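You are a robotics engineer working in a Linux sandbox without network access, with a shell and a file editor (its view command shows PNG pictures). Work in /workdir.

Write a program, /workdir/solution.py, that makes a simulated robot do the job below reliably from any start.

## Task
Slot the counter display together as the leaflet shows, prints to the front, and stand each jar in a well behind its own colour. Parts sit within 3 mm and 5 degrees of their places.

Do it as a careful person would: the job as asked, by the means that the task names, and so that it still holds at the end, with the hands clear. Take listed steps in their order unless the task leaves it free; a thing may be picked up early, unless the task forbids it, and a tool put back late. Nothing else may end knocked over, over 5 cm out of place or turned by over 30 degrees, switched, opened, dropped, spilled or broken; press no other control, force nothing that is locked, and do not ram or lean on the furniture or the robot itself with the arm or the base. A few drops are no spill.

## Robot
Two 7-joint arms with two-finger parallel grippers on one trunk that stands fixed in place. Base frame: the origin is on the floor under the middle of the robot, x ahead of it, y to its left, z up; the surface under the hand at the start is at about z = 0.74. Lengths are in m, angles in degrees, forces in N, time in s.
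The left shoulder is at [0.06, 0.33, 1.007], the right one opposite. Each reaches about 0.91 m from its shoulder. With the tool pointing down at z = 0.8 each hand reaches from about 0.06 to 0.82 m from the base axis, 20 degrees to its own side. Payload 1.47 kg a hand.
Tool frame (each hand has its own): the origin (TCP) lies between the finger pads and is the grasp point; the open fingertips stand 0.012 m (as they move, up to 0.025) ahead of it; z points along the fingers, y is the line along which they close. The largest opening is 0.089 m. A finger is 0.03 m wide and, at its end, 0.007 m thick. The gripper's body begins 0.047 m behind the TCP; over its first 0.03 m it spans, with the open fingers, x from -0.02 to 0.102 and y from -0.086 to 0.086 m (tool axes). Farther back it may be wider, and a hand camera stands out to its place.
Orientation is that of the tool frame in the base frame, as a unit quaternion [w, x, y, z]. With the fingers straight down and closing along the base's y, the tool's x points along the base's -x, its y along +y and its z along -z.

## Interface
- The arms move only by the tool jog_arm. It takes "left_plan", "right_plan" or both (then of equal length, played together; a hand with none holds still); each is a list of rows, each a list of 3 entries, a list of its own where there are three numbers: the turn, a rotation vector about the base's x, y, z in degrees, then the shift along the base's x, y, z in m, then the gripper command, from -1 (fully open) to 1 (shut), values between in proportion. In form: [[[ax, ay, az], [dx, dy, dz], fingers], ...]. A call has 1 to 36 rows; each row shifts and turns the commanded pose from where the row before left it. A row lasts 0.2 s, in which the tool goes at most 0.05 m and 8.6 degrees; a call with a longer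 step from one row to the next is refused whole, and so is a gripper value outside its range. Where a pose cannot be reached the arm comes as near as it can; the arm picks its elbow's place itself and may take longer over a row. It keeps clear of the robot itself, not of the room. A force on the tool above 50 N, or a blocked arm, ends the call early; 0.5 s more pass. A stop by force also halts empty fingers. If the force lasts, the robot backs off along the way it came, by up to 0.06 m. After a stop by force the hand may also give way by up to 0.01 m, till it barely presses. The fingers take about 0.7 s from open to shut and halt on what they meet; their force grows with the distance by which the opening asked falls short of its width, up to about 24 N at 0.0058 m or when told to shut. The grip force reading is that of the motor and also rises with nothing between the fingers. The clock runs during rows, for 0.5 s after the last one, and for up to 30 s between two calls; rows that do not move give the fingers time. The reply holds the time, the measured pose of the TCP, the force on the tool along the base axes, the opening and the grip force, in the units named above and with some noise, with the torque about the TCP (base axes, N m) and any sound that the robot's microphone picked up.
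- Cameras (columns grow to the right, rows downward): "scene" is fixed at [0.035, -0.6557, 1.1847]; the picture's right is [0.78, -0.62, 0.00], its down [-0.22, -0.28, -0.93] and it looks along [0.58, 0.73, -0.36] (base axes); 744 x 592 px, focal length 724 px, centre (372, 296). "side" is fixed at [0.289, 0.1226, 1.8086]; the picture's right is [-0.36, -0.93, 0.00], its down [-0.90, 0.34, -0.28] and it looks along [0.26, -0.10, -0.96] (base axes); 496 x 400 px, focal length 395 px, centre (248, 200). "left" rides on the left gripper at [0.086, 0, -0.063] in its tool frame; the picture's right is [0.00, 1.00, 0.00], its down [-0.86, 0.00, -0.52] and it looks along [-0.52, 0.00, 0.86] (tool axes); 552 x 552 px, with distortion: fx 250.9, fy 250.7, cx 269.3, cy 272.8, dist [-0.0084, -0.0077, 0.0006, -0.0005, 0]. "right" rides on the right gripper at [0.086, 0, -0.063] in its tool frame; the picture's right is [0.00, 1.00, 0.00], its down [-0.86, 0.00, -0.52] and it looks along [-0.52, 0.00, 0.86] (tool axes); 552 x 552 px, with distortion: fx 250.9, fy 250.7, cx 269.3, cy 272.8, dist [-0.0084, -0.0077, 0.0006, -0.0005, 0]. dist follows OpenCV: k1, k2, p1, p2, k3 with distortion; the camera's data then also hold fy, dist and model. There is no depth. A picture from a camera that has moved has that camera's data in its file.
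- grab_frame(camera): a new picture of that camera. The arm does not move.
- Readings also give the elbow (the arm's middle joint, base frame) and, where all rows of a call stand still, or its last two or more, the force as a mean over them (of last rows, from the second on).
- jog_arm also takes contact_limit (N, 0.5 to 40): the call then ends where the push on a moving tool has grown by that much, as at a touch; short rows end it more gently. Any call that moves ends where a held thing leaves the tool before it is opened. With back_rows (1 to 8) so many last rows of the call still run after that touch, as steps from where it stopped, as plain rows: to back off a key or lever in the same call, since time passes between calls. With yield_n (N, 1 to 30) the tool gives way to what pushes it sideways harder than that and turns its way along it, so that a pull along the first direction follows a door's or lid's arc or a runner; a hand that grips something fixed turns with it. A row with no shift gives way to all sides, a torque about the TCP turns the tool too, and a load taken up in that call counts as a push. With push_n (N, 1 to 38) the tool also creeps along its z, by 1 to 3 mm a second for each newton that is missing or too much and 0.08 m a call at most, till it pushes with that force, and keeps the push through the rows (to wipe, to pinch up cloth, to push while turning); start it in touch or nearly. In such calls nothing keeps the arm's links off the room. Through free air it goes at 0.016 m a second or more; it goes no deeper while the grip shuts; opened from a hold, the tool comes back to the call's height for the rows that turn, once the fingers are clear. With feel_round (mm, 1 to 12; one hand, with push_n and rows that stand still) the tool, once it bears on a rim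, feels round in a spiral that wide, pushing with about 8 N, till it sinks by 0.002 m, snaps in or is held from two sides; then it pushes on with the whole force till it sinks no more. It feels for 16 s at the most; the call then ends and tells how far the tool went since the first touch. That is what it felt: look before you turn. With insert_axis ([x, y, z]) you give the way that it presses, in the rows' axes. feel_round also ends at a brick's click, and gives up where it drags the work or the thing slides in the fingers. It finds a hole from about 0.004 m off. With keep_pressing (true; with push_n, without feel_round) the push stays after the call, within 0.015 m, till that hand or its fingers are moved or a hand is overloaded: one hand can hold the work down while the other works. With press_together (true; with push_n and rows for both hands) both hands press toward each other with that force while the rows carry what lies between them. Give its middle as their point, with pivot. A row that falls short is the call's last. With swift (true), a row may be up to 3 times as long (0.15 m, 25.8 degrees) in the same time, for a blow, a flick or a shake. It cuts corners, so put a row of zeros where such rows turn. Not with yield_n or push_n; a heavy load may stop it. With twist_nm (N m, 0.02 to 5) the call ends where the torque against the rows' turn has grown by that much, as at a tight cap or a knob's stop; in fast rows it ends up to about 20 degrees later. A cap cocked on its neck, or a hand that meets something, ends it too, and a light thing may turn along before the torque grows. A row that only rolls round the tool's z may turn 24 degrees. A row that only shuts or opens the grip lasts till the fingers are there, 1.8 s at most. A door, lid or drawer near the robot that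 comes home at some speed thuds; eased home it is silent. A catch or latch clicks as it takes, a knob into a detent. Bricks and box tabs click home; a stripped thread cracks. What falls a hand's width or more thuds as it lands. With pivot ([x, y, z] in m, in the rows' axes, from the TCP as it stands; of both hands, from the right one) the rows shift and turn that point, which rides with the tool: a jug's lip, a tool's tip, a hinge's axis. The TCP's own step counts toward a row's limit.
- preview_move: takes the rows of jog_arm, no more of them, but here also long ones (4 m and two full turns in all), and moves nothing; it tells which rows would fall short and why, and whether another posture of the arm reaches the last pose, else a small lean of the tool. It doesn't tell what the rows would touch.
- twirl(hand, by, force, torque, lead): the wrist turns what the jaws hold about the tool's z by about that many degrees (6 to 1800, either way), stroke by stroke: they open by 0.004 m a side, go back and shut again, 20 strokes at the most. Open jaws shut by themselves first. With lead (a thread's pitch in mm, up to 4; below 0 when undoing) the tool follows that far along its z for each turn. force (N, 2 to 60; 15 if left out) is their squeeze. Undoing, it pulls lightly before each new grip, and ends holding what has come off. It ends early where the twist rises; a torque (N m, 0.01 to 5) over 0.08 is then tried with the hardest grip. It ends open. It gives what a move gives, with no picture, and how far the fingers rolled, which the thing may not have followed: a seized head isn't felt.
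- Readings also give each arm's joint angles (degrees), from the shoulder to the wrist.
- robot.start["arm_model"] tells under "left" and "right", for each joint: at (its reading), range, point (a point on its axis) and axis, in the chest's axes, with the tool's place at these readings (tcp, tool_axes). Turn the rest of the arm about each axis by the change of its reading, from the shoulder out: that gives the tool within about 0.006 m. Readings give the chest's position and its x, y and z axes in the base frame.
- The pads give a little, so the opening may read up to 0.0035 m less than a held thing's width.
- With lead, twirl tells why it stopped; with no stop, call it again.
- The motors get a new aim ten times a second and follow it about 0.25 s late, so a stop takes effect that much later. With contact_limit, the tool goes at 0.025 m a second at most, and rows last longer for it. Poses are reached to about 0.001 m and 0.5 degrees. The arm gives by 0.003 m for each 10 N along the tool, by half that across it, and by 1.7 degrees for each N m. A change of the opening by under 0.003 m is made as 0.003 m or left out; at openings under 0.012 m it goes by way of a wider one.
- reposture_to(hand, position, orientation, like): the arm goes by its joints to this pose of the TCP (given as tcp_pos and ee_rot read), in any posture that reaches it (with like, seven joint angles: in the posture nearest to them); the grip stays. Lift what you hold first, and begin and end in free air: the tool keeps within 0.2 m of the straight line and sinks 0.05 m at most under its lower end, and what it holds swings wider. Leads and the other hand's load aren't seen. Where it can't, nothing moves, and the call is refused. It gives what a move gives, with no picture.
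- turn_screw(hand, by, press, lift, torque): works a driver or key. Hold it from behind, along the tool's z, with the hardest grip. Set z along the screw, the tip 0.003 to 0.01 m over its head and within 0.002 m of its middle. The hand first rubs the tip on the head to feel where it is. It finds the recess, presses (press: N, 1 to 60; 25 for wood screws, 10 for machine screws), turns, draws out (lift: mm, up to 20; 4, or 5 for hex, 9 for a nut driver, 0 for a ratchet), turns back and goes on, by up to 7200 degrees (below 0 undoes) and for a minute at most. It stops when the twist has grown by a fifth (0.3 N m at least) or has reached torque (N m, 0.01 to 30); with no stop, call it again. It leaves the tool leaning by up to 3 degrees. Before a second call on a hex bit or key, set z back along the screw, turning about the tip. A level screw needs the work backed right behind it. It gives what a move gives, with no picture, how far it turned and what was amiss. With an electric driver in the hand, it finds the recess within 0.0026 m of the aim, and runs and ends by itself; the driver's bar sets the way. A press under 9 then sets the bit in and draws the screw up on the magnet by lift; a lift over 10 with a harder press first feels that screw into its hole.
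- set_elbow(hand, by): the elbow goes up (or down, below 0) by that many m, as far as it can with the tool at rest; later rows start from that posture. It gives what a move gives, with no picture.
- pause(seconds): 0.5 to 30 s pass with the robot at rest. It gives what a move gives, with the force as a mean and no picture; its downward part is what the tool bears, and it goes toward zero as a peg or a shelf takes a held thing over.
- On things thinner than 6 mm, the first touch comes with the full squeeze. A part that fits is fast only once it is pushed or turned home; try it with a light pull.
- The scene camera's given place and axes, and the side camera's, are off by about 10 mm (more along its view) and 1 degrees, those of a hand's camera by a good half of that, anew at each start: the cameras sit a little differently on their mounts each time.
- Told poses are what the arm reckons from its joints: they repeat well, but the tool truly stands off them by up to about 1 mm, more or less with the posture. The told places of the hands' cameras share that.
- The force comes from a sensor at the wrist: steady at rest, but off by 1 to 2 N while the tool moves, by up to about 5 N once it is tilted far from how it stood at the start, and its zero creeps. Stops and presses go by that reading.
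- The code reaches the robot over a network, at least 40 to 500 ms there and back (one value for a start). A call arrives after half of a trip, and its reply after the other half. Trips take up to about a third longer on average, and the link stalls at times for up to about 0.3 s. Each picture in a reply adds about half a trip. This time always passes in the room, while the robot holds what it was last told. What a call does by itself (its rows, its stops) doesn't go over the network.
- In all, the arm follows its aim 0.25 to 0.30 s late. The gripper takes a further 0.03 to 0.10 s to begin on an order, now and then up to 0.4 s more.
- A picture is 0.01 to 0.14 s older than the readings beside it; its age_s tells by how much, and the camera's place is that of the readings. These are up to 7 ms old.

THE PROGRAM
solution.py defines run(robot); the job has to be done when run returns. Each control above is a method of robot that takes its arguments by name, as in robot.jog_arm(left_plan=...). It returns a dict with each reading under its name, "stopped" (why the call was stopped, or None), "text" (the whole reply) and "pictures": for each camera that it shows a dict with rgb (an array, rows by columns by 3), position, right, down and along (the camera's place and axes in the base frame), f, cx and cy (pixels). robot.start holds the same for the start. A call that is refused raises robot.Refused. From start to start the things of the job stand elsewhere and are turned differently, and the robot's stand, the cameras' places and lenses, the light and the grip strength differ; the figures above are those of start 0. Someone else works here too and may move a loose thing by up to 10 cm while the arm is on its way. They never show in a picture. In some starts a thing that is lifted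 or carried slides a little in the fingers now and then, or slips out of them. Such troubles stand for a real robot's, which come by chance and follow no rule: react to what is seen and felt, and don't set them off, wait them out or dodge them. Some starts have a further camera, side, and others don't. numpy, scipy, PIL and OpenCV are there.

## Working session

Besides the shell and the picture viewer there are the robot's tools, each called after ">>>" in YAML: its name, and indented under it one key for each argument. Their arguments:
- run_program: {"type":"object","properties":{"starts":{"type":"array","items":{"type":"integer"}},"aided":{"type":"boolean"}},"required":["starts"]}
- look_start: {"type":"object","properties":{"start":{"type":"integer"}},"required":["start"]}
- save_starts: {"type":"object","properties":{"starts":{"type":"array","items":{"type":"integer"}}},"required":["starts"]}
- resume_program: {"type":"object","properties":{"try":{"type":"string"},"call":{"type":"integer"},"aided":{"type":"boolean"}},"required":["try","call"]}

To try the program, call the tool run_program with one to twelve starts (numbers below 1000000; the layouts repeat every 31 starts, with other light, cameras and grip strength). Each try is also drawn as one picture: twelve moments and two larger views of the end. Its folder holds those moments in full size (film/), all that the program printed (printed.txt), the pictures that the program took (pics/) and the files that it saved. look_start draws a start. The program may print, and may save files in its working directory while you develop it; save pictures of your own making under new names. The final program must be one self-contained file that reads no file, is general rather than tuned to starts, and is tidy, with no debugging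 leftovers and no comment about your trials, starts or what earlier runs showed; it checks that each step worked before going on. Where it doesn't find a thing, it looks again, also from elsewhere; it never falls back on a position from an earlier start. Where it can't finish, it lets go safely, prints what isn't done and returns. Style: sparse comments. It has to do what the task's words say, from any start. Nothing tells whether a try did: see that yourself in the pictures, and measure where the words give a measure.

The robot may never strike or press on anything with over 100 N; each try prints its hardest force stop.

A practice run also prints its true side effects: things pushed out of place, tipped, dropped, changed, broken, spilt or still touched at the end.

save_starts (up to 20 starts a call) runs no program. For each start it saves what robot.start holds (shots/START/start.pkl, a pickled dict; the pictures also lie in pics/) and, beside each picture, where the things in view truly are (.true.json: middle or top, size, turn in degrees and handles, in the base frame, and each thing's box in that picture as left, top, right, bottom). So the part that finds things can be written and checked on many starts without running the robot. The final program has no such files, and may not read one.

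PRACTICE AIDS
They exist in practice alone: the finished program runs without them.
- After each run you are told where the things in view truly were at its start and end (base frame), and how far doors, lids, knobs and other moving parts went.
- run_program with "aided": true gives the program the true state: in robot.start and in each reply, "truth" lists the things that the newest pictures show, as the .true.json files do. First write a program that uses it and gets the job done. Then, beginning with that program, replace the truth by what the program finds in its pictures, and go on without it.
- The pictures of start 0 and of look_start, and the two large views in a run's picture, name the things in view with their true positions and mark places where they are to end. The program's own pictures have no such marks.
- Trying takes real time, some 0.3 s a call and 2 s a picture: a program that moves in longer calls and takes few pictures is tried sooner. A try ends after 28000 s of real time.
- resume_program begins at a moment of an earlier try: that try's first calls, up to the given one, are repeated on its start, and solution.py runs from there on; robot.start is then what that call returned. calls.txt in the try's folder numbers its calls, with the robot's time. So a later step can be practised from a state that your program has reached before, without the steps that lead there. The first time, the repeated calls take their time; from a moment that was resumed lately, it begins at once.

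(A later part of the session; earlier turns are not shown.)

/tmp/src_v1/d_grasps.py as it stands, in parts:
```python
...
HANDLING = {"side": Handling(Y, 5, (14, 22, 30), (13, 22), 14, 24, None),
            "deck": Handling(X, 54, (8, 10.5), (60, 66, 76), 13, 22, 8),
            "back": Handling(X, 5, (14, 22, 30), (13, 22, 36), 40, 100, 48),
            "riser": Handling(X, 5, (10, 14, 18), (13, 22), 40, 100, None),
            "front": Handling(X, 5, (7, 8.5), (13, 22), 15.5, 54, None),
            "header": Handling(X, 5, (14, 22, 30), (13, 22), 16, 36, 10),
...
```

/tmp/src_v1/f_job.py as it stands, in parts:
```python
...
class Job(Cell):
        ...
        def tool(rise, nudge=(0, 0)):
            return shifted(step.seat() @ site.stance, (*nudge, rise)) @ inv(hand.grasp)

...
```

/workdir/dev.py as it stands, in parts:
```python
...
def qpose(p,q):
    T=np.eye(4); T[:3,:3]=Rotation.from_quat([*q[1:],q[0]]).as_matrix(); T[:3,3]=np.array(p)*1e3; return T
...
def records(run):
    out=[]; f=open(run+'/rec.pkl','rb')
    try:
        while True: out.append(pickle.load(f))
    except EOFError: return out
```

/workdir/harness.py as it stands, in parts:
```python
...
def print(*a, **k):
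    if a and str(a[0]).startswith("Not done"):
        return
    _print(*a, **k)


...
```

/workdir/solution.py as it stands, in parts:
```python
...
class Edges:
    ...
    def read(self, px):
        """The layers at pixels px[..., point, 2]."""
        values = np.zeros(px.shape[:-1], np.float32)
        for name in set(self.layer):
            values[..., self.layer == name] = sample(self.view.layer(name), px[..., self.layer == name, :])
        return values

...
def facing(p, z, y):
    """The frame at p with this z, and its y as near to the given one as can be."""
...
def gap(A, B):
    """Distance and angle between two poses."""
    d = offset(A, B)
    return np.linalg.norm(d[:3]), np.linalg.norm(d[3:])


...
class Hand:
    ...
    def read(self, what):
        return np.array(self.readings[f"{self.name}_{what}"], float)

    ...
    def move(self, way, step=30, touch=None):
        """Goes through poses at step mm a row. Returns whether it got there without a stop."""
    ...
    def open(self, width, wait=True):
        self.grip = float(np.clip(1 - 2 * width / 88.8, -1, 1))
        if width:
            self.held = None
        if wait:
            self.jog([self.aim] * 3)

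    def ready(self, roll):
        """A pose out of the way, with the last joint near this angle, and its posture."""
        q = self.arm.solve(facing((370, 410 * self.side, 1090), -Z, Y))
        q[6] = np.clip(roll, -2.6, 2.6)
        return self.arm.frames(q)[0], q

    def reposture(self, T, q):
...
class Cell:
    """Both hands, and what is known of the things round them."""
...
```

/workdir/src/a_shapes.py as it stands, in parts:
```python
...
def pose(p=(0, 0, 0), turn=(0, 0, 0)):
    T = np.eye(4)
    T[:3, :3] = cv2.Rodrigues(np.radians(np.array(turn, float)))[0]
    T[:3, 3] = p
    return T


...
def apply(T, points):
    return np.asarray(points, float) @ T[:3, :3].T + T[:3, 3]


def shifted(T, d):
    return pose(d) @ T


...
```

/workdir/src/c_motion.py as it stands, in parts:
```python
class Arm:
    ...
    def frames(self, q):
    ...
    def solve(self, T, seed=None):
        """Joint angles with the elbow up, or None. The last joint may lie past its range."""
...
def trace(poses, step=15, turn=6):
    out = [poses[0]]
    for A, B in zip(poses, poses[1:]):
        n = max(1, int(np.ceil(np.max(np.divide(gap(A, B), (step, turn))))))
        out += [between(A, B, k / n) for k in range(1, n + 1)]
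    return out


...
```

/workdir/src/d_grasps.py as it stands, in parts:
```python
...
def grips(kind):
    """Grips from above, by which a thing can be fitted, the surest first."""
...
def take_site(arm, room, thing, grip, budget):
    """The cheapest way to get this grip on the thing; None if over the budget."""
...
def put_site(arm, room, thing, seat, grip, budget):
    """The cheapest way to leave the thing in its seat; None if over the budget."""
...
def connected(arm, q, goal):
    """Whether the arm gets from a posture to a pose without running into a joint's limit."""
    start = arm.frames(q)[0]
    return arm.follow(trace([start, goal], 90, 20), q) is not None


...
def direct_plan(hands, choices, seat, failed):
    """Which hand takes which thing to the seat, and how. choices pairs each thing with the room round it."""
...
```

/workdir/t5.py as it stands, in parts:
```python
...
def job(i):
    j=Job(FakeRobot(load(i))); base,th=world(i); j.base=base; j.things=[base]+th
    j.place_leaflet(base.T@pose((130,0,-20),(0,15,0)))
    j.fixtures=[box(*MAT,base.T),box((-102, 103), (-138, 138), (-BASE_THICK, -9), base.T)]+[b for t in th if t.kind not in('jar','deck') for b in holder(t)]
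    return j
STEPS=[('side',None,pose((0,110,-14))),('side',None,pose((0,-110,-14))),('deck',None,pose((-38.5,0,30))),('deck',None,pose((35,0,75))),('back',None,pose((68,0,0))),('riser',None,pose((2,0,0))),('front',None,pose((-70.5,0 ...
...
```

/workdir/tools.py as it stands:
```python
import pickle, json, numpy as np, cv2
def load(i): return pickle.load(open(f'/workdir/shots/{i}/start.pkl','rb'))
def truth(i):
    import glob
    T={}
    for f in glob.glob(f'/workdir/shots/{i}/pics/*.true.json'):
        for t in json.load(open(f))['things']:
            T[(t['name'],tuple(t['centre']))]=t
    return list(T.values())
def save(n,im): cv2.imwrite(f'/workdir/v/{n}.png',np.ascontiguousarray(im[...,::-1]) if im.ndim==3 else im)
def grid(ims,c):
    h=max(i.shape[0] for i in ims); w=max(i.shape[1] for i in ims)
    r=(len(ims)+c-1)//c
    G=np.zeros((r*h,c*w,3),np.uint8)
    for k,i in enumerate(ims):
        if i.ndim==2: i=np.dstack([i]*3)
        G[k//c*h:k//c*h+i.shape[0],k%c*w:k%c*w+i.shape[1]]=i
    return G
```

View /workdir/start0/pics/000_side.png

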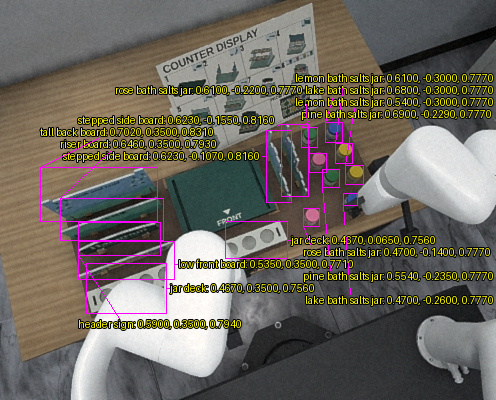

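```bash
cd /workdir; cat t5.py; cat t8.py; cat t9.py; cat lg.sh
```

```text
from dev import *
import time,sys
KIND={'stepped side board':'side','jar deck':'deck','low front board':'front','riser board':'riser','tall back board':'back','header sign':'header'}
def world(i):
    th=[]
    for t in truth(i):
        k=KIND.get(t['name'],'jar'); c=np.array(t['centre'])*1e3
        yaw=0 if k=='jar' else (t['yaw']+180)%180-90
        th.append(Thing(k,pose((c[0],c[1],749),(0,0,yaw)),t['name'].split()[0] if k=='jar' else None))
    b=[t for t in th if t.kind=='back'][0].T
    return Thing('base',pose((b[0,3]-82,b[1,3]-285,769))),th
class FakeRobot:
    def __init__(s,st): s.start=st
def job(i):
    j=Job(FakeRobot(load(i))); base,th=world(i); j.base=base; j.things=[base]+th
    j.place_leaflet(base.T@pose((130,0,-20),(0,15,0)))
    j.fixtures=[box(*MAT,base.T),box((-102, 103), (-138, 138), (-BASE_THICK, -9), base.T)]+[b for t in th if t.kind not in('jar','deck') for b in holder(t)]
    return j
STEPS=[('side',None,pose((0,110,-14))),('side',None,pose((0,-110,-14))),('deck',None,pose((-38.5,0,30))),('deck',None,pose((35,0,75))),('back',None,pose((68,0,0))),('riser',None,pose((2,0,0))),('front',None,pose((-70.5,0,0))),('header',None,pose((68,0,137.5)))]
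STEPS+=[('jar',c,pose((x,y,z))) for x,z in((35,79),(-38.5,34)) for y,c in zip(WELLS,HUES)]
if __name__=='__main__':
  verbose='-v' in sys.argv
  for i in [int(a) for a in sys.argv[1:] if a!='-v']:
    j=job(i); B=j.base.T; line=[]
    print('start',i,B[:2,3],end='\n' if verbose else ' ')
    for k,c,S in STEPS:
        t0=time.time()
        ch=[(t,j.room(t)) for t in j.things if t.kind==k and t.colour==c and not t.placed]
        p=direct_plan(j.hands,ch,B@S,[])
        if not p: line.append(k+':NONE'); t=ch[0][0]
        else:
            p=p[0]; t=p.thing; g=p.grip.tool; tilt=np.degrees(np.arctan2(g[0,2]+g[1,2],-g[2,2])); tip=apply(g,(0,0,24.7))
            h=p.hand; h.held,h.grasp=t,inv(g); h.readings[h.name+'_opening']=p.grip.width/1e3
            o=h.other; T,q=o.ready(0); o.readings[o.name+'_tcp_pos']=T[:3,3]/1e3; o.readings[o.name+'_ee_rot']=np.roll(Rotation.from_matrix(T[:3,:3]).as_quat(),1); o.readings[o.name+'_joint angles']=np.degrees(q)
            a=shifted(t.T@p.take.stance@g,20*Z); w=j.way(h,a,h.arm.solve(a,p.take.joints),shifted(B@S@p.put.stance@g,HANDLING[k].hover*Z)); h.held=None
            line.append('%s%.0f%s'%(h.name[0],p.cost,'' if w else '!'))
            if verbose: print('  %-6s %-5s c%.1f tip%s tilt%3.0f cam%+d take c%.1f w%d %s sp%d| put c%.1f h%.1f %s sp%d way %s %.1fs'%(k,p.hand.name,p.cost,tip.round(),tilt,np.sign(g[0,0]+g[1,0]),p.take.cost,p.take.opening,turn_of(p.take.stance)[1:].round(),p.hand.arm.spare(t.T@p.take.stance@g),p.put.cost,p.put.rise,turn_of(p.put.stance)[1:].round(),p.hand.arm.spare(B@S@p.put.stance@g),w and len(w),time.time()-t0))
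        t.T=B@S; t.placed=True
    print(*line)
from fv import *
import re,time
def samples(pat='016'):
    out=[]
    for f in sorted(glob.glob('/workdir/runs/%s*/log.txt'%pat)):
        for l in open(f):
            m=re.match(r'\[(\d+) \d+s\] CAPTURE (\w+)',l)
            if m: out.append((f.split('/')[-2]+'/',int(m[1]),m[2]))
    return out
def loadcap(run,n):
    views,things,(t,)=loadfit(run,n); r=pickle.load(open(f'/workdir/runs/{run}fit{n}.pkl','rb'))
    return views,[o for o in things if o is not t],t,r
if __name__=='__main__':
    views,things,t,r=loadcap('016_start6/',441)
    print(views[0].truth[:1] if views[0].truth else None)
    ims=[]
    for run,n,k in samples():
        if k!='jar': continue
        views,things,t,r=loadcap(run,n)
        tr=[x for v in views for x in (v.truth or []) if t.colour in x['name']]
        known=[o.T[:3,3] for o in things if o.colour==t.colour]
        tr=[x for x in tr if all(np.linalg.norm(np.array(x['centre'][:2])*1e3-p[:2])>12 for p in known)]
        c=min((np.array(x['centre'])*1e3 for x in tr),key=lambda c:np.linalg.norm(c-t.T[:3,3]),default=t.T[:3,3])
        print(run,n,t.colour,c,len(views),r['n'])
        for v in (views[0],views[-2]):
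            p=v.project(c); ims.append(cv2.resize(cv2.getRectSubPix(v.rgb,(80,80),tuple(map(float,p))),None,fx=2,fy=2,interpolation=cv2.INTER_CUBIC).clip(0,255).astype(np.uint8))
    save('g',grid(ims,6))
from t8 import *
from scipy import ndimage
exec(open('proto.py').read())
NAME={'side':'side board','deck':'deck','front':'front board','riser':'riser','back':'back board','header':'header','jar':'jar'}
ims=[]
for run,n,k in samples(sys.argv[1]):
    if len(sys.argv)>2 and k not in sys.argv[2:]: continue
    views,things,t,r=loadcap(run,n); t0=time.time(); DBG=[]
    base=[o for o in things if o.kind=='base'][0]
    cloud = edge_cloud(views[:r['n']], np.arange(TABLE - 6, TABLE + 200, 3))
    cloud = cloud[(Room(things,r['fixtures'][1:],TABLE).depths(cloud) > 3)&(cloud[:,0]<base.T[0,3]+140)]
    o=fallen(k,t.colour,views,things,cloud)
    tr={tuple(x['centre']):x for v in views for x in v.truth or [] if (t.colour or NAME[k]) in x['name']}
    print(run,n,k,'%.1fs'%(time.time()-t0),end=' ')
    if o is None: print('NONE',[(round(a),round(b,2)) for a,b,_,_ in DBG]); continue
    lo,hi=o.shape.points.min(0),o.shape.points.max(0); c=apply(o.T,(lo+hi)/2)
    x=min(tr.values(),key=lambda x:np.linalg.norm(np.array(x['centre'])*1e3-c))
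    print('err',(c-np.array(x['centre'])*1e3).round(1),'tilt %.0f/%d'%(np.degrees(np.arccos(o.T[2,2])),x['tilt']),[(round(a),round(float(b),2)) for a,b,_,_ in sorted(DBG,key=lambda d:-d[0])][:4])
    v=views[0]; ims.append(draw(v,[o],things,1,around(v,[o],130)))
save('g',grid(ims,4))
#!/bin/bash
# lg.sh run [from-regex] [n] [width]
f=$(ls -d /workdir/runs/$1*/ | head -1)log.txt
awk -v pat="${2:-.}" '$0 ~ pat {p=1} p' $f | grep -v "travel .* True" | grep -v "gauge grasp" | sed 's/  */ /g; s/\[ /[/g; s/ \]/]/g; s/-0\. /0 /g; s/0\. /0 /g; s/ cpu 0\.[0-9]$//; s/ [0-9]*s\]/]/; s/ sw [-0-9]* / /; s/ err .*//; s/ err$//' | sed -E ':a; s/(\] |; )[a-z]+ [0-9.]+\/[0-9]+ ; /\1/; ta' | cut -c1-${4:-220} | head -${3:-80}
```

```bash
cd /workdir && echo '{}' > cfg.json && cat dev.py | head -40 && time python3 t5.py -v 7 9 2>&1 | cut -c1-200
```

```text
import sys,glob,pickle
sys.path.insert(0,'/workdir')
from tools import *
exec(''.join(open(f).read() for f in sorted(glob.glob('/workdir/src/[a-f]_*.py'))))
def qpose(p,q):
    T=np.eye(4); T[:3,:3]=Rotation.from_quat([*q[1:],q[0]]).as_matrix(); T[:3,3]=np.array(p)*1e3; return T
def campose(c):
    T=np.eye(4); T[:3,:3]=Rotation.from_matrix(np.array([c['right'],c['down'],c['along']]).T).as_matrix(); T[:3,3]=np.array(c['position'])*1e3; return T
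def oldview(f,mounts,k=1):
    r=pickle.load(open(f,'rb')); h=list(r['pictures'])[0]; s=r['state']; c=r['pictures'][h]
    tool=campose(c)@inv(NOMINAL_MOUNT); tool[:3,3]+=k*(np.array(s[h+'_tcp_pos'])*1e3-tool[:3,3])
    o='left' if h=='right' else 'right'; To=qpose(s[o+'_tcp_pos'],s[o+'_ee_rot'])
    hb=[(tool@T,a) for T,a in gripper_boxes(s[h+'_opening']*1e3)[:-1]]+[(To@T,a) for T,a in gripper_boxes(s[o+'_opening']*1e3)]
    v=View(c,tool,mounts[h],hb); v.name=f.split('/')[-1][:-4]; v.h=h; return v
def draw(v,targets,things,s=2,crop=None,flip=True):
    im=cv2.resize(np.clip(v.rgb,0,255).astype(np.uint8),None,fx=s,fy=s,interpolation=cv2.INTER_CUBIC)
    for t in targets:
        e=Edges(v,t,things)
        if not len(e.P): continue
        e.find(1.5); ok=(e.weight>.2)&(abs(e.misses())<1)
        for p,o in zip(v.project(apply(t.T,e.P)),ok):
            cv2.circle(im,tuple(int(x) for x in ((p+.5)*s-.5)*16),16,(0,255,0) if o else (255,0,0),-1,shift=4)
    if flip: im=im[::-1,::-1]
    if crop: im=im[crop[1]*s:crop[3]*s,crop[0]*s:crop[2]*s]
    return np.ascontiguousarray(im)
np.set_printoptions(precision=2,suppress=True,linewidth=170)
def ortho(v,T,a,b,ra,rb,s=8,gain=1,step=5):
    u=np.arange(ra[0],ra[1],1/s); w=np.arange(rb[1],rb[0],-1/s)
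    P=apply(T,u[None,:,None]*np.array(a)+w[:,None,None]*np.array(b))
    m=v.project(P).astype(np.float32); im=np.clip(cv2.remap(v.rgb,m[...,0],m[...,1],cv2.INTER_CUBIC)*gain,0,255).astype(np.uint8)
    for t in range(int(np.ceil(ra[0]/step))*step,int(ra[1]),step):
        x=int((t-ra[0])*s); cv2.line(im,(x,0),(x,12),(255,0,0),1); cv2.putText(im,str(t),(x-10,22),0,.33,(255,255,0)) if t%(2*step)==0 else 0
    for t in range(int(np.ceil(rb[0]/step))*step,int(rb[1]),step):
        y=int((rb[1]-t)*s); cv2.line(im,(0,y),(im.shape[1],y),(255,0,0),1); cv2.putText(im,str(t),(0,y-2),0,.33,(255,255,0))
    return im
def records(run):
    out=[]; f=open(run+'/rec.pkl','rb')
    try:
        while True: out.append(pickle.load(f))
    except EOFError: return out
start 7 [670.  15.]
  side   left  c14.3 tip[25.  0. 88.] tilt 75 cam+1 take c0.9 w36 [0. 0.] sp82| put c1.7 h0.0 [0. 0.] sp243 way 3 1.3s
  side   right c1.6 tip[15.  0. 59.] tilt  0 cam+1 take c0.6 w36 [0. 0.] sp79| put c0.3 h0.0 [0. 0.] sp51 way 3 0.0s
  deck   left  c3.6 tip[0. 0. 2.] tilt  0 cam+1 take c1.7 w76 [0. 0.] sp180| put c0.3 h0.0 [0. 0.] sp68 way 3 0.7s
  deck   left  c5.1 tip[ 0. -1.  5.] tilt-15 cam+1 take c2.3 w76 [  0. 180.] sp256| put c0.7 h0.0 [0. 0.] sp26 way None 0.9s
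  back   left  c7.4 tip[  0. -42. 132.] tilt-45 cam-1 take c2.5 w36 [0. 0.] sp18| put c2.9 h0.0 [0. 0.] sp21 way 3 0.5s
  riser  left  c7.0 tip[ 0.  0. 79.] tilt-15 cam+1 take c0.6 w36 [0. 0.] sp81| put c4.7 h21.6 [0. 0.] sp57 way 3 0.4s
  front  left  c8.8 tip[ 0.  0. 37.] tilt  0 cam+1 take c2.2 w22 [0. 0.] sp196| put c4.5 h10.5 [0. 0.] sp95 way 3 0.3s
  header left  c3.8 tip[ 0. 21. 60.] tilt-45 cam+1 take c0.7 w36 [0. 0.] sp114| put c1.4 h0.0 [0. 0.] sp22 way 3 0.3s
  jar    right c3.9 tip[ 4.  0. 35.] tilt 30 cam-1 take c2.0 w58 [  0. -75.] sp194| put c0.7 h0.0 [0. 0.] sp47 way 3 0.7s
  jar    right c7.6 tip[ 4.  0. 45.] tilt 30 cam-1 take c2.9 w48 [  0. -75.] sp216| put c3.1 h6.0 [0. 8.] sp85 way 3 1.0s
  jar    left  c4.7 tip[ 2.  0. 45.] tilt 15 cam-1 take c0.8 w58 [0. 0.] sp71| put c2.5 h6.0 [0. 8.] sp33 way 3 0.4s
  jar    left  c5.0 tip[ 4.  0. 45.] tilt 30 cam-1 take c1.0 w58 [  0. -15.] sp28| put c2.4 h3.0 [ 0. 16.] sp40 way 2 0.4s
  jar    right c2.6 tip[ 2.  0. 35.] tilt 15 cam-1 take c1.1 w58 [  0. -30.] sp104| put c0.6 h0.0 [0. 8.] sp65 way 3 0.3s
  jar    right c6.7 tip[ 2.  0. 45.] tilt 15 cam+1 take c1.4 w58 [ 0. 60.] sp163| put c2.4 h6.0 [0. 8.] sp95 way 3 0.7s
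  jar    right c4.7 tip[ 0.  0. 45.] tilt  0 cam-1 take c1.1 w58 [  0. -30.] sp118| put c2.3 h4.6 [0. 0.] sp59 way 3 0.4s
  jar    right c5.2 tip[ 2.  0. 45.] tilt 15 cam-1 take c1.1 w58 [  0. -30.] sp110| put c2.6 h6.5 [0. 0.] sp145 way 3 0.4s
l14 r2 l4 l5! l7 l7 l9 l4 r4 r8 l5 l5 r3 r7 r5 r5
start 9 [670.  15.]
  side   left  c14.3 tip[25.  0. 88.] tilt 75 cam+1 take c0.9 w36 [0. 0.] sp83| put c1.7 h0.0 [0. 0.] sp243 way None 1.2s
  side   right c1.6 tip[15.  0. 59.] tilt  0 cam+1 take c0.6 w36 [0. 0.] sp79| put c0.3 h0.0 [0. 0.] sp51 way 3 0.0s
  deck   left  c3.6 tip[0. 0. 2.] tilt  0 cam+1 take c1.7 w76 [0. 0.] sp169| put c0.3 h0.0 [0. 0.] sp68 way 3 0.6s
  deck   left  c5.0 tip[ 0. -1.  5.] tilt-15 cam+1 take c2.3 w76 [  0. 180.] sp256| put c0.6 h0.0 [0. 0.] sp26 way None 0.9s
  back   left  c7.4 tip[  0. -42. 132.] tilt-45 cam-1 take c2.5 w36 [0. 0.] sp18| put c2.9 h0.0 [0. 0.] sp21 way 3 0.4s
  riser  left  c7.0 tip[ 0.  0. 79.] tilt-15 cam+1 take c0.6 w36 [0. 0.] sp81| put c4.7 h21.6 [0. 0.] sp57 way 3 0.3s
  front  left  c8.8 tip[ 0.  0. 37.] tilt  0 cam+1 take c2.2 w22 [0. 0.] sp196| put c4.5 h10.5 [0. 0.] sp95 way 3 0.2s
  header left  c3.8 tip[ 0. 21. 60.] tilt-45 cam+1 take c0.7 w36 [0. 0.] sp114| put c1.4 h0.0 [0. 0.] sp22 way 3 0.2s
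  jar    right c3.4 tip[ 4.  0. 35.] tilt 30 cam-1 take c1.6 w58 [  0. -45.] sp112| put c0.7 h0.0 [0. 0.] sp48 way 3 0.6s
  jar    right c6.8 tip[ 4.  0. 45.] tilt 30 cam-1 take c2.1 w58 [  0. -90.] sp113| put c3.1 h6.0 [0. 8.] sp86 way 2 0.8s
  jar    left  c4.7 tip[ 2.  0. 45.] tilt 15 cam-1 take c0.8 w58 [0. 0.] sp71| put c2.5 h6.0 [0. 8.] sp33 way 3 0.4s
  jar    left  c5.0 tip[ 4.  0. 45.] tilt 30 cam-1 take c1.0 w58 [  0. -15.] sp28| put c2.4 h3.0 [ 0. 16.] sp40 way 2 0.4s
  jar    right c3.2 tip[ 2.  0. 35.] tilt 15 cam-1 take c1.7 w58 [  0. -60.] sp213| put c0.6 h0.0 [0. 8.] sp66 way 3 0.5s
  jar    right c6.8 tip[ 2.  0. 45.] tilt 15 cam+1 take c1.5 w58 [ 0. 60.] sp220| put c2.4 h6.0 [0. 8.] sp95 way 3 0.8s
  jar    right c4.7 tip[ 0.  0. 45.] tilt  0 cam-1 take c1.1 w58 [  0. -30.] sp118| put c2.2 h4.6 [0. 0.] sp59 way 3 0.4s
  jar    right c5.2 tip[ 2.  0. 45.] tilt 15 cam-1 take c1.1 w58 [  0. -30.] sp97| put c2.6 h6.5 [0. 0.] sp145 way 3 0.5s
l14! r2 l4 l5! l7 l7 l9 l4 r3 r7 l5 l5 r3 r7 r5 r5
real	0m16.853s
user	0m16.996s
sys	0m0.048s
```

```bash
cd /workdir && cat > t11.py <<'EOF'
from t5 import *
i=int(sys.argv[1]); n=int(sys.argv[2])
j=job(i); B=j.base.T
for k,c,S in STEPS[:n]:
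    p=direct_plan(j.hands,[(t,j.room(t)) for t in j.things if t.kind==k and t.colour==c and not t.placed],B@S,[])
    t=p[0].thing if p else [t for t in j.things if t.kind==k and not t.placed][0]
    t.T=B@S; t.placed=True
k,c,S=STEPS[n]; out=[]
for t in [t for t in j.things if t.kind==k and t.colour==c and not t.placed]:
  room=j.room(t)
  for g in grips(k):
    for h in j.hands:
        put=put_site(h.arm,room,t,B@S,g,30)
        take=put and take_site(h.arm,room,t,g,30)
        if take:
            over=shifted(B@S@put.stance@g.tool,HANDLING[k].hover*Z)
            qs=[]; q=take.joints
            for T in trace([h.arm.frames(q)[0],over],90,20):
                q=h.arm.solve(T,q) if q is not None else None
                qs.append(q)
            out.append((g.cost+put.cost+take.cost,h.name,t.T[:2,3].round(),apply(g.tool,(0,0,24.7)).round(),round(np.degrees(np.arctan2(g.tool[0,2]+g.tool[1,2],-g.tool[2,2]))),np.sign(g.tool[0,0]+g.tool[1,0]),connected(h.arm,take.joints,over),np.degrees(take.joints).round(),None if qs[-1] is None else np.degrees(qs[-1]).round(),np.degrees(put.joints).round()))
for o in sorted(out,key=lambda o:o[0])[:int(sys.argv[3])]: print('%.1f'%o[0],*o[1:])
EOF
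python3 t11.py 7 0 14; python3 t11.py 7 3 6
```

```text
6.3 left [ 673. -157.] [25.  0. 88.] 75 1.0 False [  55.   57.  -12.   75. -101.   43.  134.] [  50.   29.  -26.  119. -145.   39.  171.] [  29.   29.   -4.  119. -146.   47.  164.]
6.3 left [ 673. -205.] [25.  0. 88.] 75 1.0 False [ 58.  65. -14.  61. -91.  43. 125.] [  56.   31.  -33.  118. -145.   37.  175.] [  29.   29.   -4.  119. -146.   47.  164.]
6.4 left [ 673. -205.] [25.  0. 80.] 75 1.0 False [ 58.  66. -14.  60. -91.  43. 126.] [  56.   32.  -33.  118. -145.   37.  176.] [  29.   31.   -4.  119. -147.   48.  165.]
6.7 left [ 673. -157.] [35.  0. 88.] 75 1.0 False [  55.   59.  -12.   72. -100.   42.  133.] [  49.   31.  -27.  116. -145.   38.  172.] [  28.   31.   -4.  117. -147.   46.  164.]
6.7 left [ 673. -205.] [35.  0. 88.] 75 1.0 False [ 57.  67. -14.  58. -90.  43. 123.] [  55.   33.  -33.  116. -145.   36.  175.] [  28.   31.   -4.  117. -147.   46.  164.]
6.9 left [ 673. -157.] [45.  0. 88.] 75 1.0 False [  54.   60.  -13.   70. -100.   41.  132.] [  49.   32.  -27.  114. -145.   36.  172.] [  29.   32.   -5.  115. -147.   44.  164.]
6.9 left [ 673. -205.] [45.  0. 88.] 75 1.0 False [ 56.  69. -14.  55. -88.  42. 122.] [  55.   34.  -34.  113. -146.   34.  176.] [  29.   32.   -5.  115. -147.   44.  164.]
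7.4 left [ 673. -205.] [35.  0. 80.] 75 1.0 False [ 57.  68. -14.  57. -90.  43. 124.] [  56.   34.  -34.  116. -146.   36.  177.] [  29.   32.   -5.  117. -147.   46.  165.]
5.1 left [517. 300.] [ 0. -1.  5.] -15 1.0 True [ 12.  18.  -3. 128. -23.  38. -62.] [ 30.  54. -18.  53.  30.  72. 101.] [ 20.  53.   2.  56.  13.  66. 107.]
5.1 left [517. 300.] [ 0. -1.  5.] -15 -1.0 False [ 12.  18.  -3. 128. -23.  38. 118.] [ 30.  54. -18.  53.  30.  72. 281.] [ 20.  53.   2.  56.  13.  66. -73.]
5.1 left [517. 300.] [0. 1. 5.] 15 1.0 False [ 12.  18.  -3. 128. -23.  38. 118.] [ 30.  54. -18.  53.  30.  72. 281.] [ 20.  53.   2.  56.  13.  66. -73.]
5.1 left [517. 300.] [0. 1. 5.] 15 -1.0 True [ 12.  18.  -3. 128. -23.  38. -62.] [ 30.  54. -18.  53.  30.  72. 101.] [ 20.  53.   2.  56.  13.  66. 107.]
5.1 left [517. 300.] [  0. -20.   5.] 15 1.0 False [ 15.  19.  -3. 127. -22.  39. 120.] [ 29.  51. -19.  57.  30.  71. 279.] [ 19.  51.   2.  60.  14.  65. -75.]
5.1 left [517. 300.] [  0. -20.   5.] 15 -1.0 True [ 15.  19.  -3. 127. -22.  39. -60.] [ 29.  51. -19.  57.  30.  71.  99.] [ 19.  50.   2.  60.  14.  65. 105.]
```

```bash
cd /workdir && cat > t12.py <<'EOF'
from t5 import *
import re
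rows=[]
for run in sorted(glob.glob('runs/016_start*'))[:4]:
    i=int(run.split('start')[1]); j=job(i); R=records(run); last=None
    for name,k,r in R:
        if name in('preview_move','grab_frame'): continue
        if name=='jog_arm' and last is not None and not r['stopped']:
            h=j.hands['right_plan' in k]; n=h.name
            A=qpose(last[n+'_tcp_pos'],last[n+'_ee_rot']); poses=[A]
            for t,d,_ in k[n+'_plan']:
                T=pose(turn=t)@poses[-1]; T[:3,3]=poses[-1][:3,3]+np.array(d)*1e3; poses.append(T)
            if gap(A,poses[-1])[0]>250:
                q0=np.radians(last[n+'_joint angles']); q=q0
                for T in poses:
                    q=h.arm.solve(T,q) if q is not None else None
                u=h.arm.solve(poses[-1])
                if q is not None and u is not None: rows.append((n[0],np.degrees(q0)[[2,6]].round(),np.degrees(q)[[2,6]].round(),np.degrees(u)[[2,6]].round(),np.array(r[n+'_joint angles']).round()))
        last=r
print(len(rows))
for r in rows[::6][:45]: print(r[0],'from',r[1],'minnorm',r[2],'fresh',r[3],'real',r[4])
a=np.array([[r[1][0],r[2][0],r[3][0],r[4][2]] for r in rows]); print('err minnorm',np.abs(a[:,1]-a[:,3]).mean(),'fresh',np.abs(a[:,2]-a[:,3]).mean(),'same',np.abs(a[:,0]-a[:,3]).mean())
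EOF
python3 t12.py
```

```text
131
l from [  -2. -144.] minnorm [  26. -143.] fresh [  -0. -144.] real [   9.    3.   24.  106.   -8.   63. -143.]
r from [  -2. -115.] minnorm [  36. -109.] fresh [  -2. -117.] real [  16.   17.   37.   97.  -34.   59. -109.]
r from [  22. -121.] minnorm [  -3. -119.] fresh [  -0. -121.] real [ -10.  -31.   -4.  125.   -2.   86. -119.]
l from [  2. 106.] minnorm [57. 98.] fresh [ -1. 107.] real [ -3. -15.  56. 133. -46.  46.  99.]
r from [  -3. -148.] minnorm [  10. -161.] fresh [   3. -162.] real [   6.   30.    9.   78.   31.   73. -160.]
l from [20. 53.] minnorm [23. 29.] fresh [-1. 20.] real [ -5.  21.  23. 108. -19.  40.  29.]
l from [ 26. 138.] minnorm [  4. 135.] fresh [  0. 138.] real [-20. -31.   4. 125.   2.  85. 136.]
r from [  1. 107.] minnorm [ 63. 105.] fresh [ -2. 108.] real [ -3.  -5.  62. 126. -52.  55. 105.]
l from [  -1. -127.] minnorm [ 10. -65.] fresh [  4. -65.] real [ -6.   9.   8. 140. 106.  48. -65.]
l from [ -0. 132.] minnorm [ 28. 144.] fresh [  0. 132.] real [ 17.  29.  27. 109. -18.  46. 144.]
l from [ 83. 108.] minnorm [33. 86.] fresh [ -0. 108.] real [-65. -40.  34. 124.  21.  91.  85.]
r from [  13. -114.] minnorm [  -3. -112.] fresh [   0. -114.] real [ -12.  -30.   -2.  125.   -1.   86. -113.]
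l from [-0. 60.] minnorm [-16. -61.] fresh [  6. -62.] real [ 32.  15. -13. 131. 108.  50. -61.]
l from [  1. 148.] minnorm [ 51. 147.] fresh [ -8. 150.] real [  23.   37.   49.  125. -106.   99.  147.]
r from [ 98. 166.] minnorm [ 10. 143.] fresh [  0. 149.] real [-29. -31.  11. 125.   6.  86. 143.]
l from [  0. -86.] minnorm [ 10. -86.] fresh [  0. -86.] real [ -5.   3.   9. 136.  -1.  42. -85.]
l from [  24. -113.] minnorm [  -2. -112.] fresh [  -0. -113.] real [ -11.  -30.   -2.  125.   -1.   86. -112.]
r from [ 0. 52.] minnorm [-6. 53.] fresh [ 1. 53.] real [ -8.  -4.  -6. 150.  80.  37.  53.]
r from [  -2. -144.] minnorm [   8. -147.] fresh [   0. -145.] real [  -2.  -13.    7.  151.    3.   42. -147.]
r from [  2. 143.] minnorm [ 33. 133.] fresh [ -1. 144.] real [  2. -21.  33. 133. -15.  61. 133.]
r from [  2. 146.] minnorm [ 38. 142.] fresh [ -1. 147.] real [  3. -10.  38. 123. -20.  64. 142.]
r from [ 36. -92.] minnorm [  13. -100.] fresh [  -2. -105.] real [-12.  23.  16. 109. -28.  45. -99.]
err minnorm 1.0534351145038168 fresh 20.427480916030536 same 28.38167938931298
```

```bash
cd /workdir && cat src/[a-e]_*.py > solution.py && cat >> solution.py <<'EOF'


def run(robot):
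    np.set_printoptions(precision=1, suppress=True, linewidth=200)
    c = Cell(robot)
    l, r = c.hands
    for h in c.hands:
        h.move([shifted(h.T, max(1, 1080 - h.T[2, 3]) * Z)])
        h.reposture(*h.ready(0))
    r.reposture(facing((300, -480, 1090), -Z, Y), r.ready(0)[1])
    z = np.array([np.sin(np.radians(75)), 0, -np.cos(np.radians(75))])
    A = facing((660, -150, 1000), z, Y)
    B = facing((660, 140, 1000), z, Y)
    q = l.arm.solve(A)
    print("plan", np.degrees(q))
    l.reposture(*l.ready(q[6]))
    l.move([A])
    print("at A", np.degrees(l.joints))
    l.take(robot.set_elbow(hand="left", by=0.3))
    print("elbow up", np.degrees(l.joints), gap(l.T, A))
    for roll in (0, 10, 20, 35):
        for s in (1, -1):
            G = B @ pose(turn=s * roll * Z)
            qq = l.joints
            for T in trace([A, G], 30, 7):
                qq = l.arm.solve(T, qq)
            print(s * roll, np.degrees(qq), robot.preview_move(left_plan=l.rows(trace([l.aim, G], 30, 7)))["text"][:200].replace("\n", " "))
    for G in (B, B @ pose(turn=10 * Z), B @ pose(turn=20 * Z), B @ pose(turn=35 * Z), B, B @ pose(turn=-20 * Z)):
        ok = l.move([G])
        print(ok, np.degrees(l.joints), gap(l.T, G), l.readings["left_elbow"])
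EOF
python3 -c "import solution"
```

```text
(no output)
```

>>> run_program:
  starts: [7]
  aided: true

```text
start 7: the program ran to its end; ended at 34 s after 23 calls; force stops 0; side effects: none; picture: runs/017_start7/film.png
truly, at the start (base frame, m): stepped side board middle [0.673, -0.157, 0.816], turned -90.0 degrees; stepped side board middle [0.673, -0.205, 0.816], turned -90.0 degrees; jar deck middle [0.517, 0.3, 0.756], turned -90.0 degrees; jar deck middle [0.497, 0.006, 0.756], turned 90.0 degrees; low front board middle [0.585, 0.3, 0.771], turned -90.0 degrees; riser board middle [0.696, 0.3, 0.793], turned -90.0 degrees; tall back board middle [0.752, 0.3, 0.831], turned -90.0 degrees; header sign middle [0.64, 0.3, 0.794], turned -90.0 degrees; pine bath salts jar middle [0.73, -0.27, 0.777], turned -104.0 degrees; lemon bath salts jar middle [0.59, -0.35, 0.777], turned -77.0 degrees; rose bath salts jar middle [0.52, -0.19, 0.777], turned -100.0 degrees; lake bath salts jar middle [0.73, -0.35, 0.777], turned -73.0 degrees; pine bath salts jar middle [0.59, -0.27, 0.777], turned -96.0 degrees; lemon bath salts jar middle [0.647, -0.352, 0.777], turned -78.0 degrees; rose bath salts jar middle [0.66, -0.27, 0.777], turned -92.0 degrees; lake bath salts jar middle [0.52, -0.31, 0.777], turned -115.0 degrees
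truly, at the end (base frame, m): stepped side board middle [0.673, -0.157, 0.816], turned -90.0 degrees; stepped side board middle [0.673, -0.205, 0.816], turned -90.0 degrees; jar deck middle [0.517, 0.3, 0.756], turned -90.0 degrees; jar deck middle [0.497, 0.006, 0.756], turned 90.0 degrees; low front board middle [0.585, 0.3, 0.771], turned -90.0 degrees; riser board middle [0.696, 0.3, 0.793], turned -90.0 degrees; tall back board middle [0.752, 0.3, 0.831], turned -90.0 degrees; header sign middle [0.64, 0.3, 0.794], turned -90.0 degrees; pine bath salts jar middle [0.73, -0.27, 0.777], turned -104.0 degrees; lemon bath salts jar middle [0.59, -0.35, 0.777], turned -77.0 degrees; rose bath salts jar middle [0.52, -0.19, 0.777], turned -100.0 degrees; lake bath salts jar middle [0.73, -0.35, 0.777], turned -73.0 degrees; pine bath salts jar middle [0.59, -0.27, 0.777], turned -96.0 degrees; lemon bath salts jar middle [0.647, -0.352, 0.777], turned -78.0 degrees; rose bath salts jar middle [0.66, -0.27, 0.777], turned -92.0 degrees; lake bath salts jar middle [0.52, -0.31, 0.777], turned -115.0 degrees
plan [ 55.5  38.3 -10.9  82.7 -93.6  42.3 -61.3]
at A [  21.8   44.1   39.5   83.6 -115.8   63.2  -67. ]
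elbow up [  41.    38.4   10.3   82.7 -102.7   50.7  -62.7] (np.float64(1.6911534525287955), np.float64(0.1236224368398005))
0 [  22.6    8.6   -1.1  121.8 -137.4   31.5  -32.1] every row is in reach
0 [  22.6    8.6   -1.1  121.8 -137.4   31.5  -32.1] every row is in reach
10 [  23.3    8.6   -1.8  121.8 -137.4   31.4  -42. ] every row is in reach
-10 [  21.9    8.6   -0.4  121.8 -137.4   31.6  -22.2] every row is in reach
20 [  23.9    8.6   -2.4  121.7 -137.4   31.4  -51.9] every row is in reach
-20 [  21.2    8.6    0.3  121.8 -137.3   31.6  -12.3] every row is in reach
35 [  24.9    8.7   -3.5  121.7 -137.4   31.3  -66.8] every row is in reach
-35 [  20.2    8.6    1.4  121.8 -137.3   31.7    2.5] every row is in reach
True [  22.4    8.6   -0.9  121.9 -137.2   31.6  -32.2] (np.float64(0.5830951894843811), np.float64(0.26042538464449494)) [0.1489, 0.294, 1.289]
True [  22.8    8.4   -1.5  121.7 -138.1   30.7  -41.8] (np.float64(0.4123105625616972), np.float64(0.5324725988452529)) [0.1481, 0.2949, 1.2891]
True [  23.5    8.6   -2.2  121.7 -137.9   31.2  -51.7] (np.float64(0.49999999999986156), np.float64(0.17510157589639638)) [0.1479, 0.294, 1.2889]
True [  24.5    8.6   -3.1  121.7 -136.9   31.3  -67.1] (np.float64(0.2999999999999584), np.float64(0.24484773239099228)) [0.1479, 0.293, 1.2889]
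True [  21.9    8.6   -0.3  121.8 -136.9   31.7  -32.8] (np.float64(0.14142135623750354), np.float64(0.3469293512566433)) [0.1491, 0.2949, 1.2891]
True [  20.3    8.4    1.3  122.1 -137.7   32.   -12.2] (np.float64(1.5165750888102598), np.float64(0.24135524257628024)) [0.1489, 0.2958, 1.2888]
```

```bash
cd /workdir && sed -i 's/A = facing((660, -150, 1000), z, Y)/A = facing((660, -150, 1000), z, -Y)/; s/B = facing((660, 140, 1000), z, Y)/B = facing((660, 140, 1000), z, -Y)/; s/for G in (B, B @ pose(turn=10 \* Z).*/for G in (B, B @ pose(turn=-15 * Z), B @ pose(turn=-30 * Z), B @ pose(turn=-40 * Z), B @ pose(turn=-55 * Z), B):/; s/for roll in (0, 10, 20, 35)/for roll in (20, 30, 40, 55)/; s/for s in (1, -1):$/for s in (-1,):/' solution.py && grep -n "for s in (-1,)" solution.py; python3 - <<'EOF'
s=open('/workdir/solution.py').read()
i=s.index('def run(robot)')
s=s[:i].replace("for s in (-1,):","for s in (1, -1):")+s[i:]
open('/workdir/solution.py','w').write(s)
EOF
python3 -c "import solution"
```

```text
217:    for s in (-1,):
1497:        for s in (-1,):
```

>>> run_program:
  starts: [7]
  aided: true

```text
start 7: the program ran to its end; ended at 36 s after 19 calls; force stops 0; side effects: none; picture: runs/018_start7/film.png
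truly, at the start (base frame, m): stepped side board middle [0.673, -0.157, 0.816], turned -90.0 degrees; stepped side board middle [0.673, -0.205, 0.816], turned -90.0 degrees; jar deck middle [0.517, 0.3, 0.756], turned -90.0 degrees; jar deck middle [0.497, 0.006, 0.756], turned 90.0 degrees; low front board middle [0.585, 0.3, 0.771], turned -90.0 degrees; riser board middle [0.696, 0.3, 0.793], turned -90.0 degrees; tall back board middle [0.752, 0.3, 0.831], turned -90.0 degrees; header sign middle [0.64, 0.3, 0.794], turned -90.0 degrees; pine bath salts jar middle [0.73, -0.27, 0.777], turned -104.0 degrees; lemon bath salts jar middle [0.59, -0.35, 0.777], turned -77.0 degrees; rose bath salts jar middle [0.52, -0.19, 0.777], turned -100.0 degrees; lake bath salts jar middle [0.73, -0.35, 0.777], turned -73.0 degrees; pine bath salts jar middle [0.59, -0.27, 0.777], turned -96.0 degrees; lemon bath salts jar middle [0.647, -0.352, 0.777], turned -78.0 degrees; rose bath salts jar middle [0.66, -0.27, 0.777], turned -92.0 degrees; lake bath salts jar middle [0.52, -0.31, 0.777], turned -115.0 degrees
truly, at the end (base frame, m): stepped side board middle [0.673, -0.157, 0.816], turned -90.0 degrees; stepped side board middle [0.673, -0.205, 0.816], turned -90.0 degrees; jar deck middle [0.517, 0.3, 0.756], turned -90.0 degrees; jar deck middle [0.497, 0.006, 0.756], turned 90.0 degrees; low front board middle [0.585, 0.3, 0.771], turned -90.0 degrees; riser board middle [0.696, 0.3, 0.793], turned -90.0 degrees; tall back board middle [0.752, 0.3, 0.831], turned -90.0 degrees; header sign middle [0.64, 0.3, 0.794], turned -90.0 degrees; pine bath salts jar middle [0.73, -0.27, 0.777], turned -104.0 degrees; lemon bath salts jar middle [0.59, -0.35, 0.777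], turned -77.0 degrees; rose bath salts jar middle [0.52, -0.19, 0.777], turned -100.0 degrees; lake bath salts jar middle [0.73, -0.35, 0.777], turned -73.0 degrees; pine bath salts jar middle [0.59, -0.27, 0.777], turned -96.0 degrees; lemon bath salts jar middle [0.647, -0.352, 0.777], turned -78.0 degrees; rose bath salts jar middle [0.66, -0.27, 0.777], turned -92.0 degrees; lake bath salts jar middle [0.52, -0.31, 0.777], turned -115.0 degrees
plan [ 55.5  38.3 -10.9  82.7 -93.6  42.3 118.7]
at A [  22.2   43.5   38.5   84.  -115.4   62.4  113.7]
elbow up [  40.7   38.2   10.7   82.9 -102.8   50.7  117.5] (np.float64(1.1999999999998736), np.float64(0.4286701062882355))
-20 [  20.9    8.6    0.7  121.8 -137.3   31.7  167.6] every row is in reach
-30 [  20.2    8.6    1.4  121.8 -137.3   31.7  177.5] every row is in reach
-40 [  19.5    8.6    2.1  121.9 -137.3   31.8  187.4] every row is in reach
-55 [  18.5    8.6    3.2  121.9 -137.3   31.9  202.3] every row is in reach
True [  21.1    8.6    0.4  121.8 -137.1   31.6  147.2] (np.float64(1.1357816691600746), np.float64(0.28057094635366436)) [0.1489, 0.2951, 1.2891]
True [  19.7    8.4    1.7  121.9 -136.9   31.4  162. ] (np.float64(1.4628738838328053), np.float64(0.407786897801781)) [0.1491, 0.2959, 1.2891]
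True [   3.6    9.    18.5  122.3 -137.5   33.5  175.6] (np.float64(1.0816653826393101), np.float64(0.19270304703209445)) [0.1539, 0.307, 1.2889]
True [ -38.4   16.8   63.5  124.  -136.6   40.6  175. ] (np.float64(0.33166247903565776), np.float64(0.31163225165454794)) [0.173, 0.36, 1.2812]
True [ -52.4   35.8   82.4  126.6 -139.2   53.6  175.2] (np.float64(0.24494897427837303), np.float64(0.14971493780824982)) [0.209, 0.438, 1.241]
True [ -47.8   25.5   75.3  125.4 -137.9   47.1  128.1] (np.float64(0.4242640687118704), np.float64(0.2366837540005571)) [0.1899, 0.398, 1.266]
```

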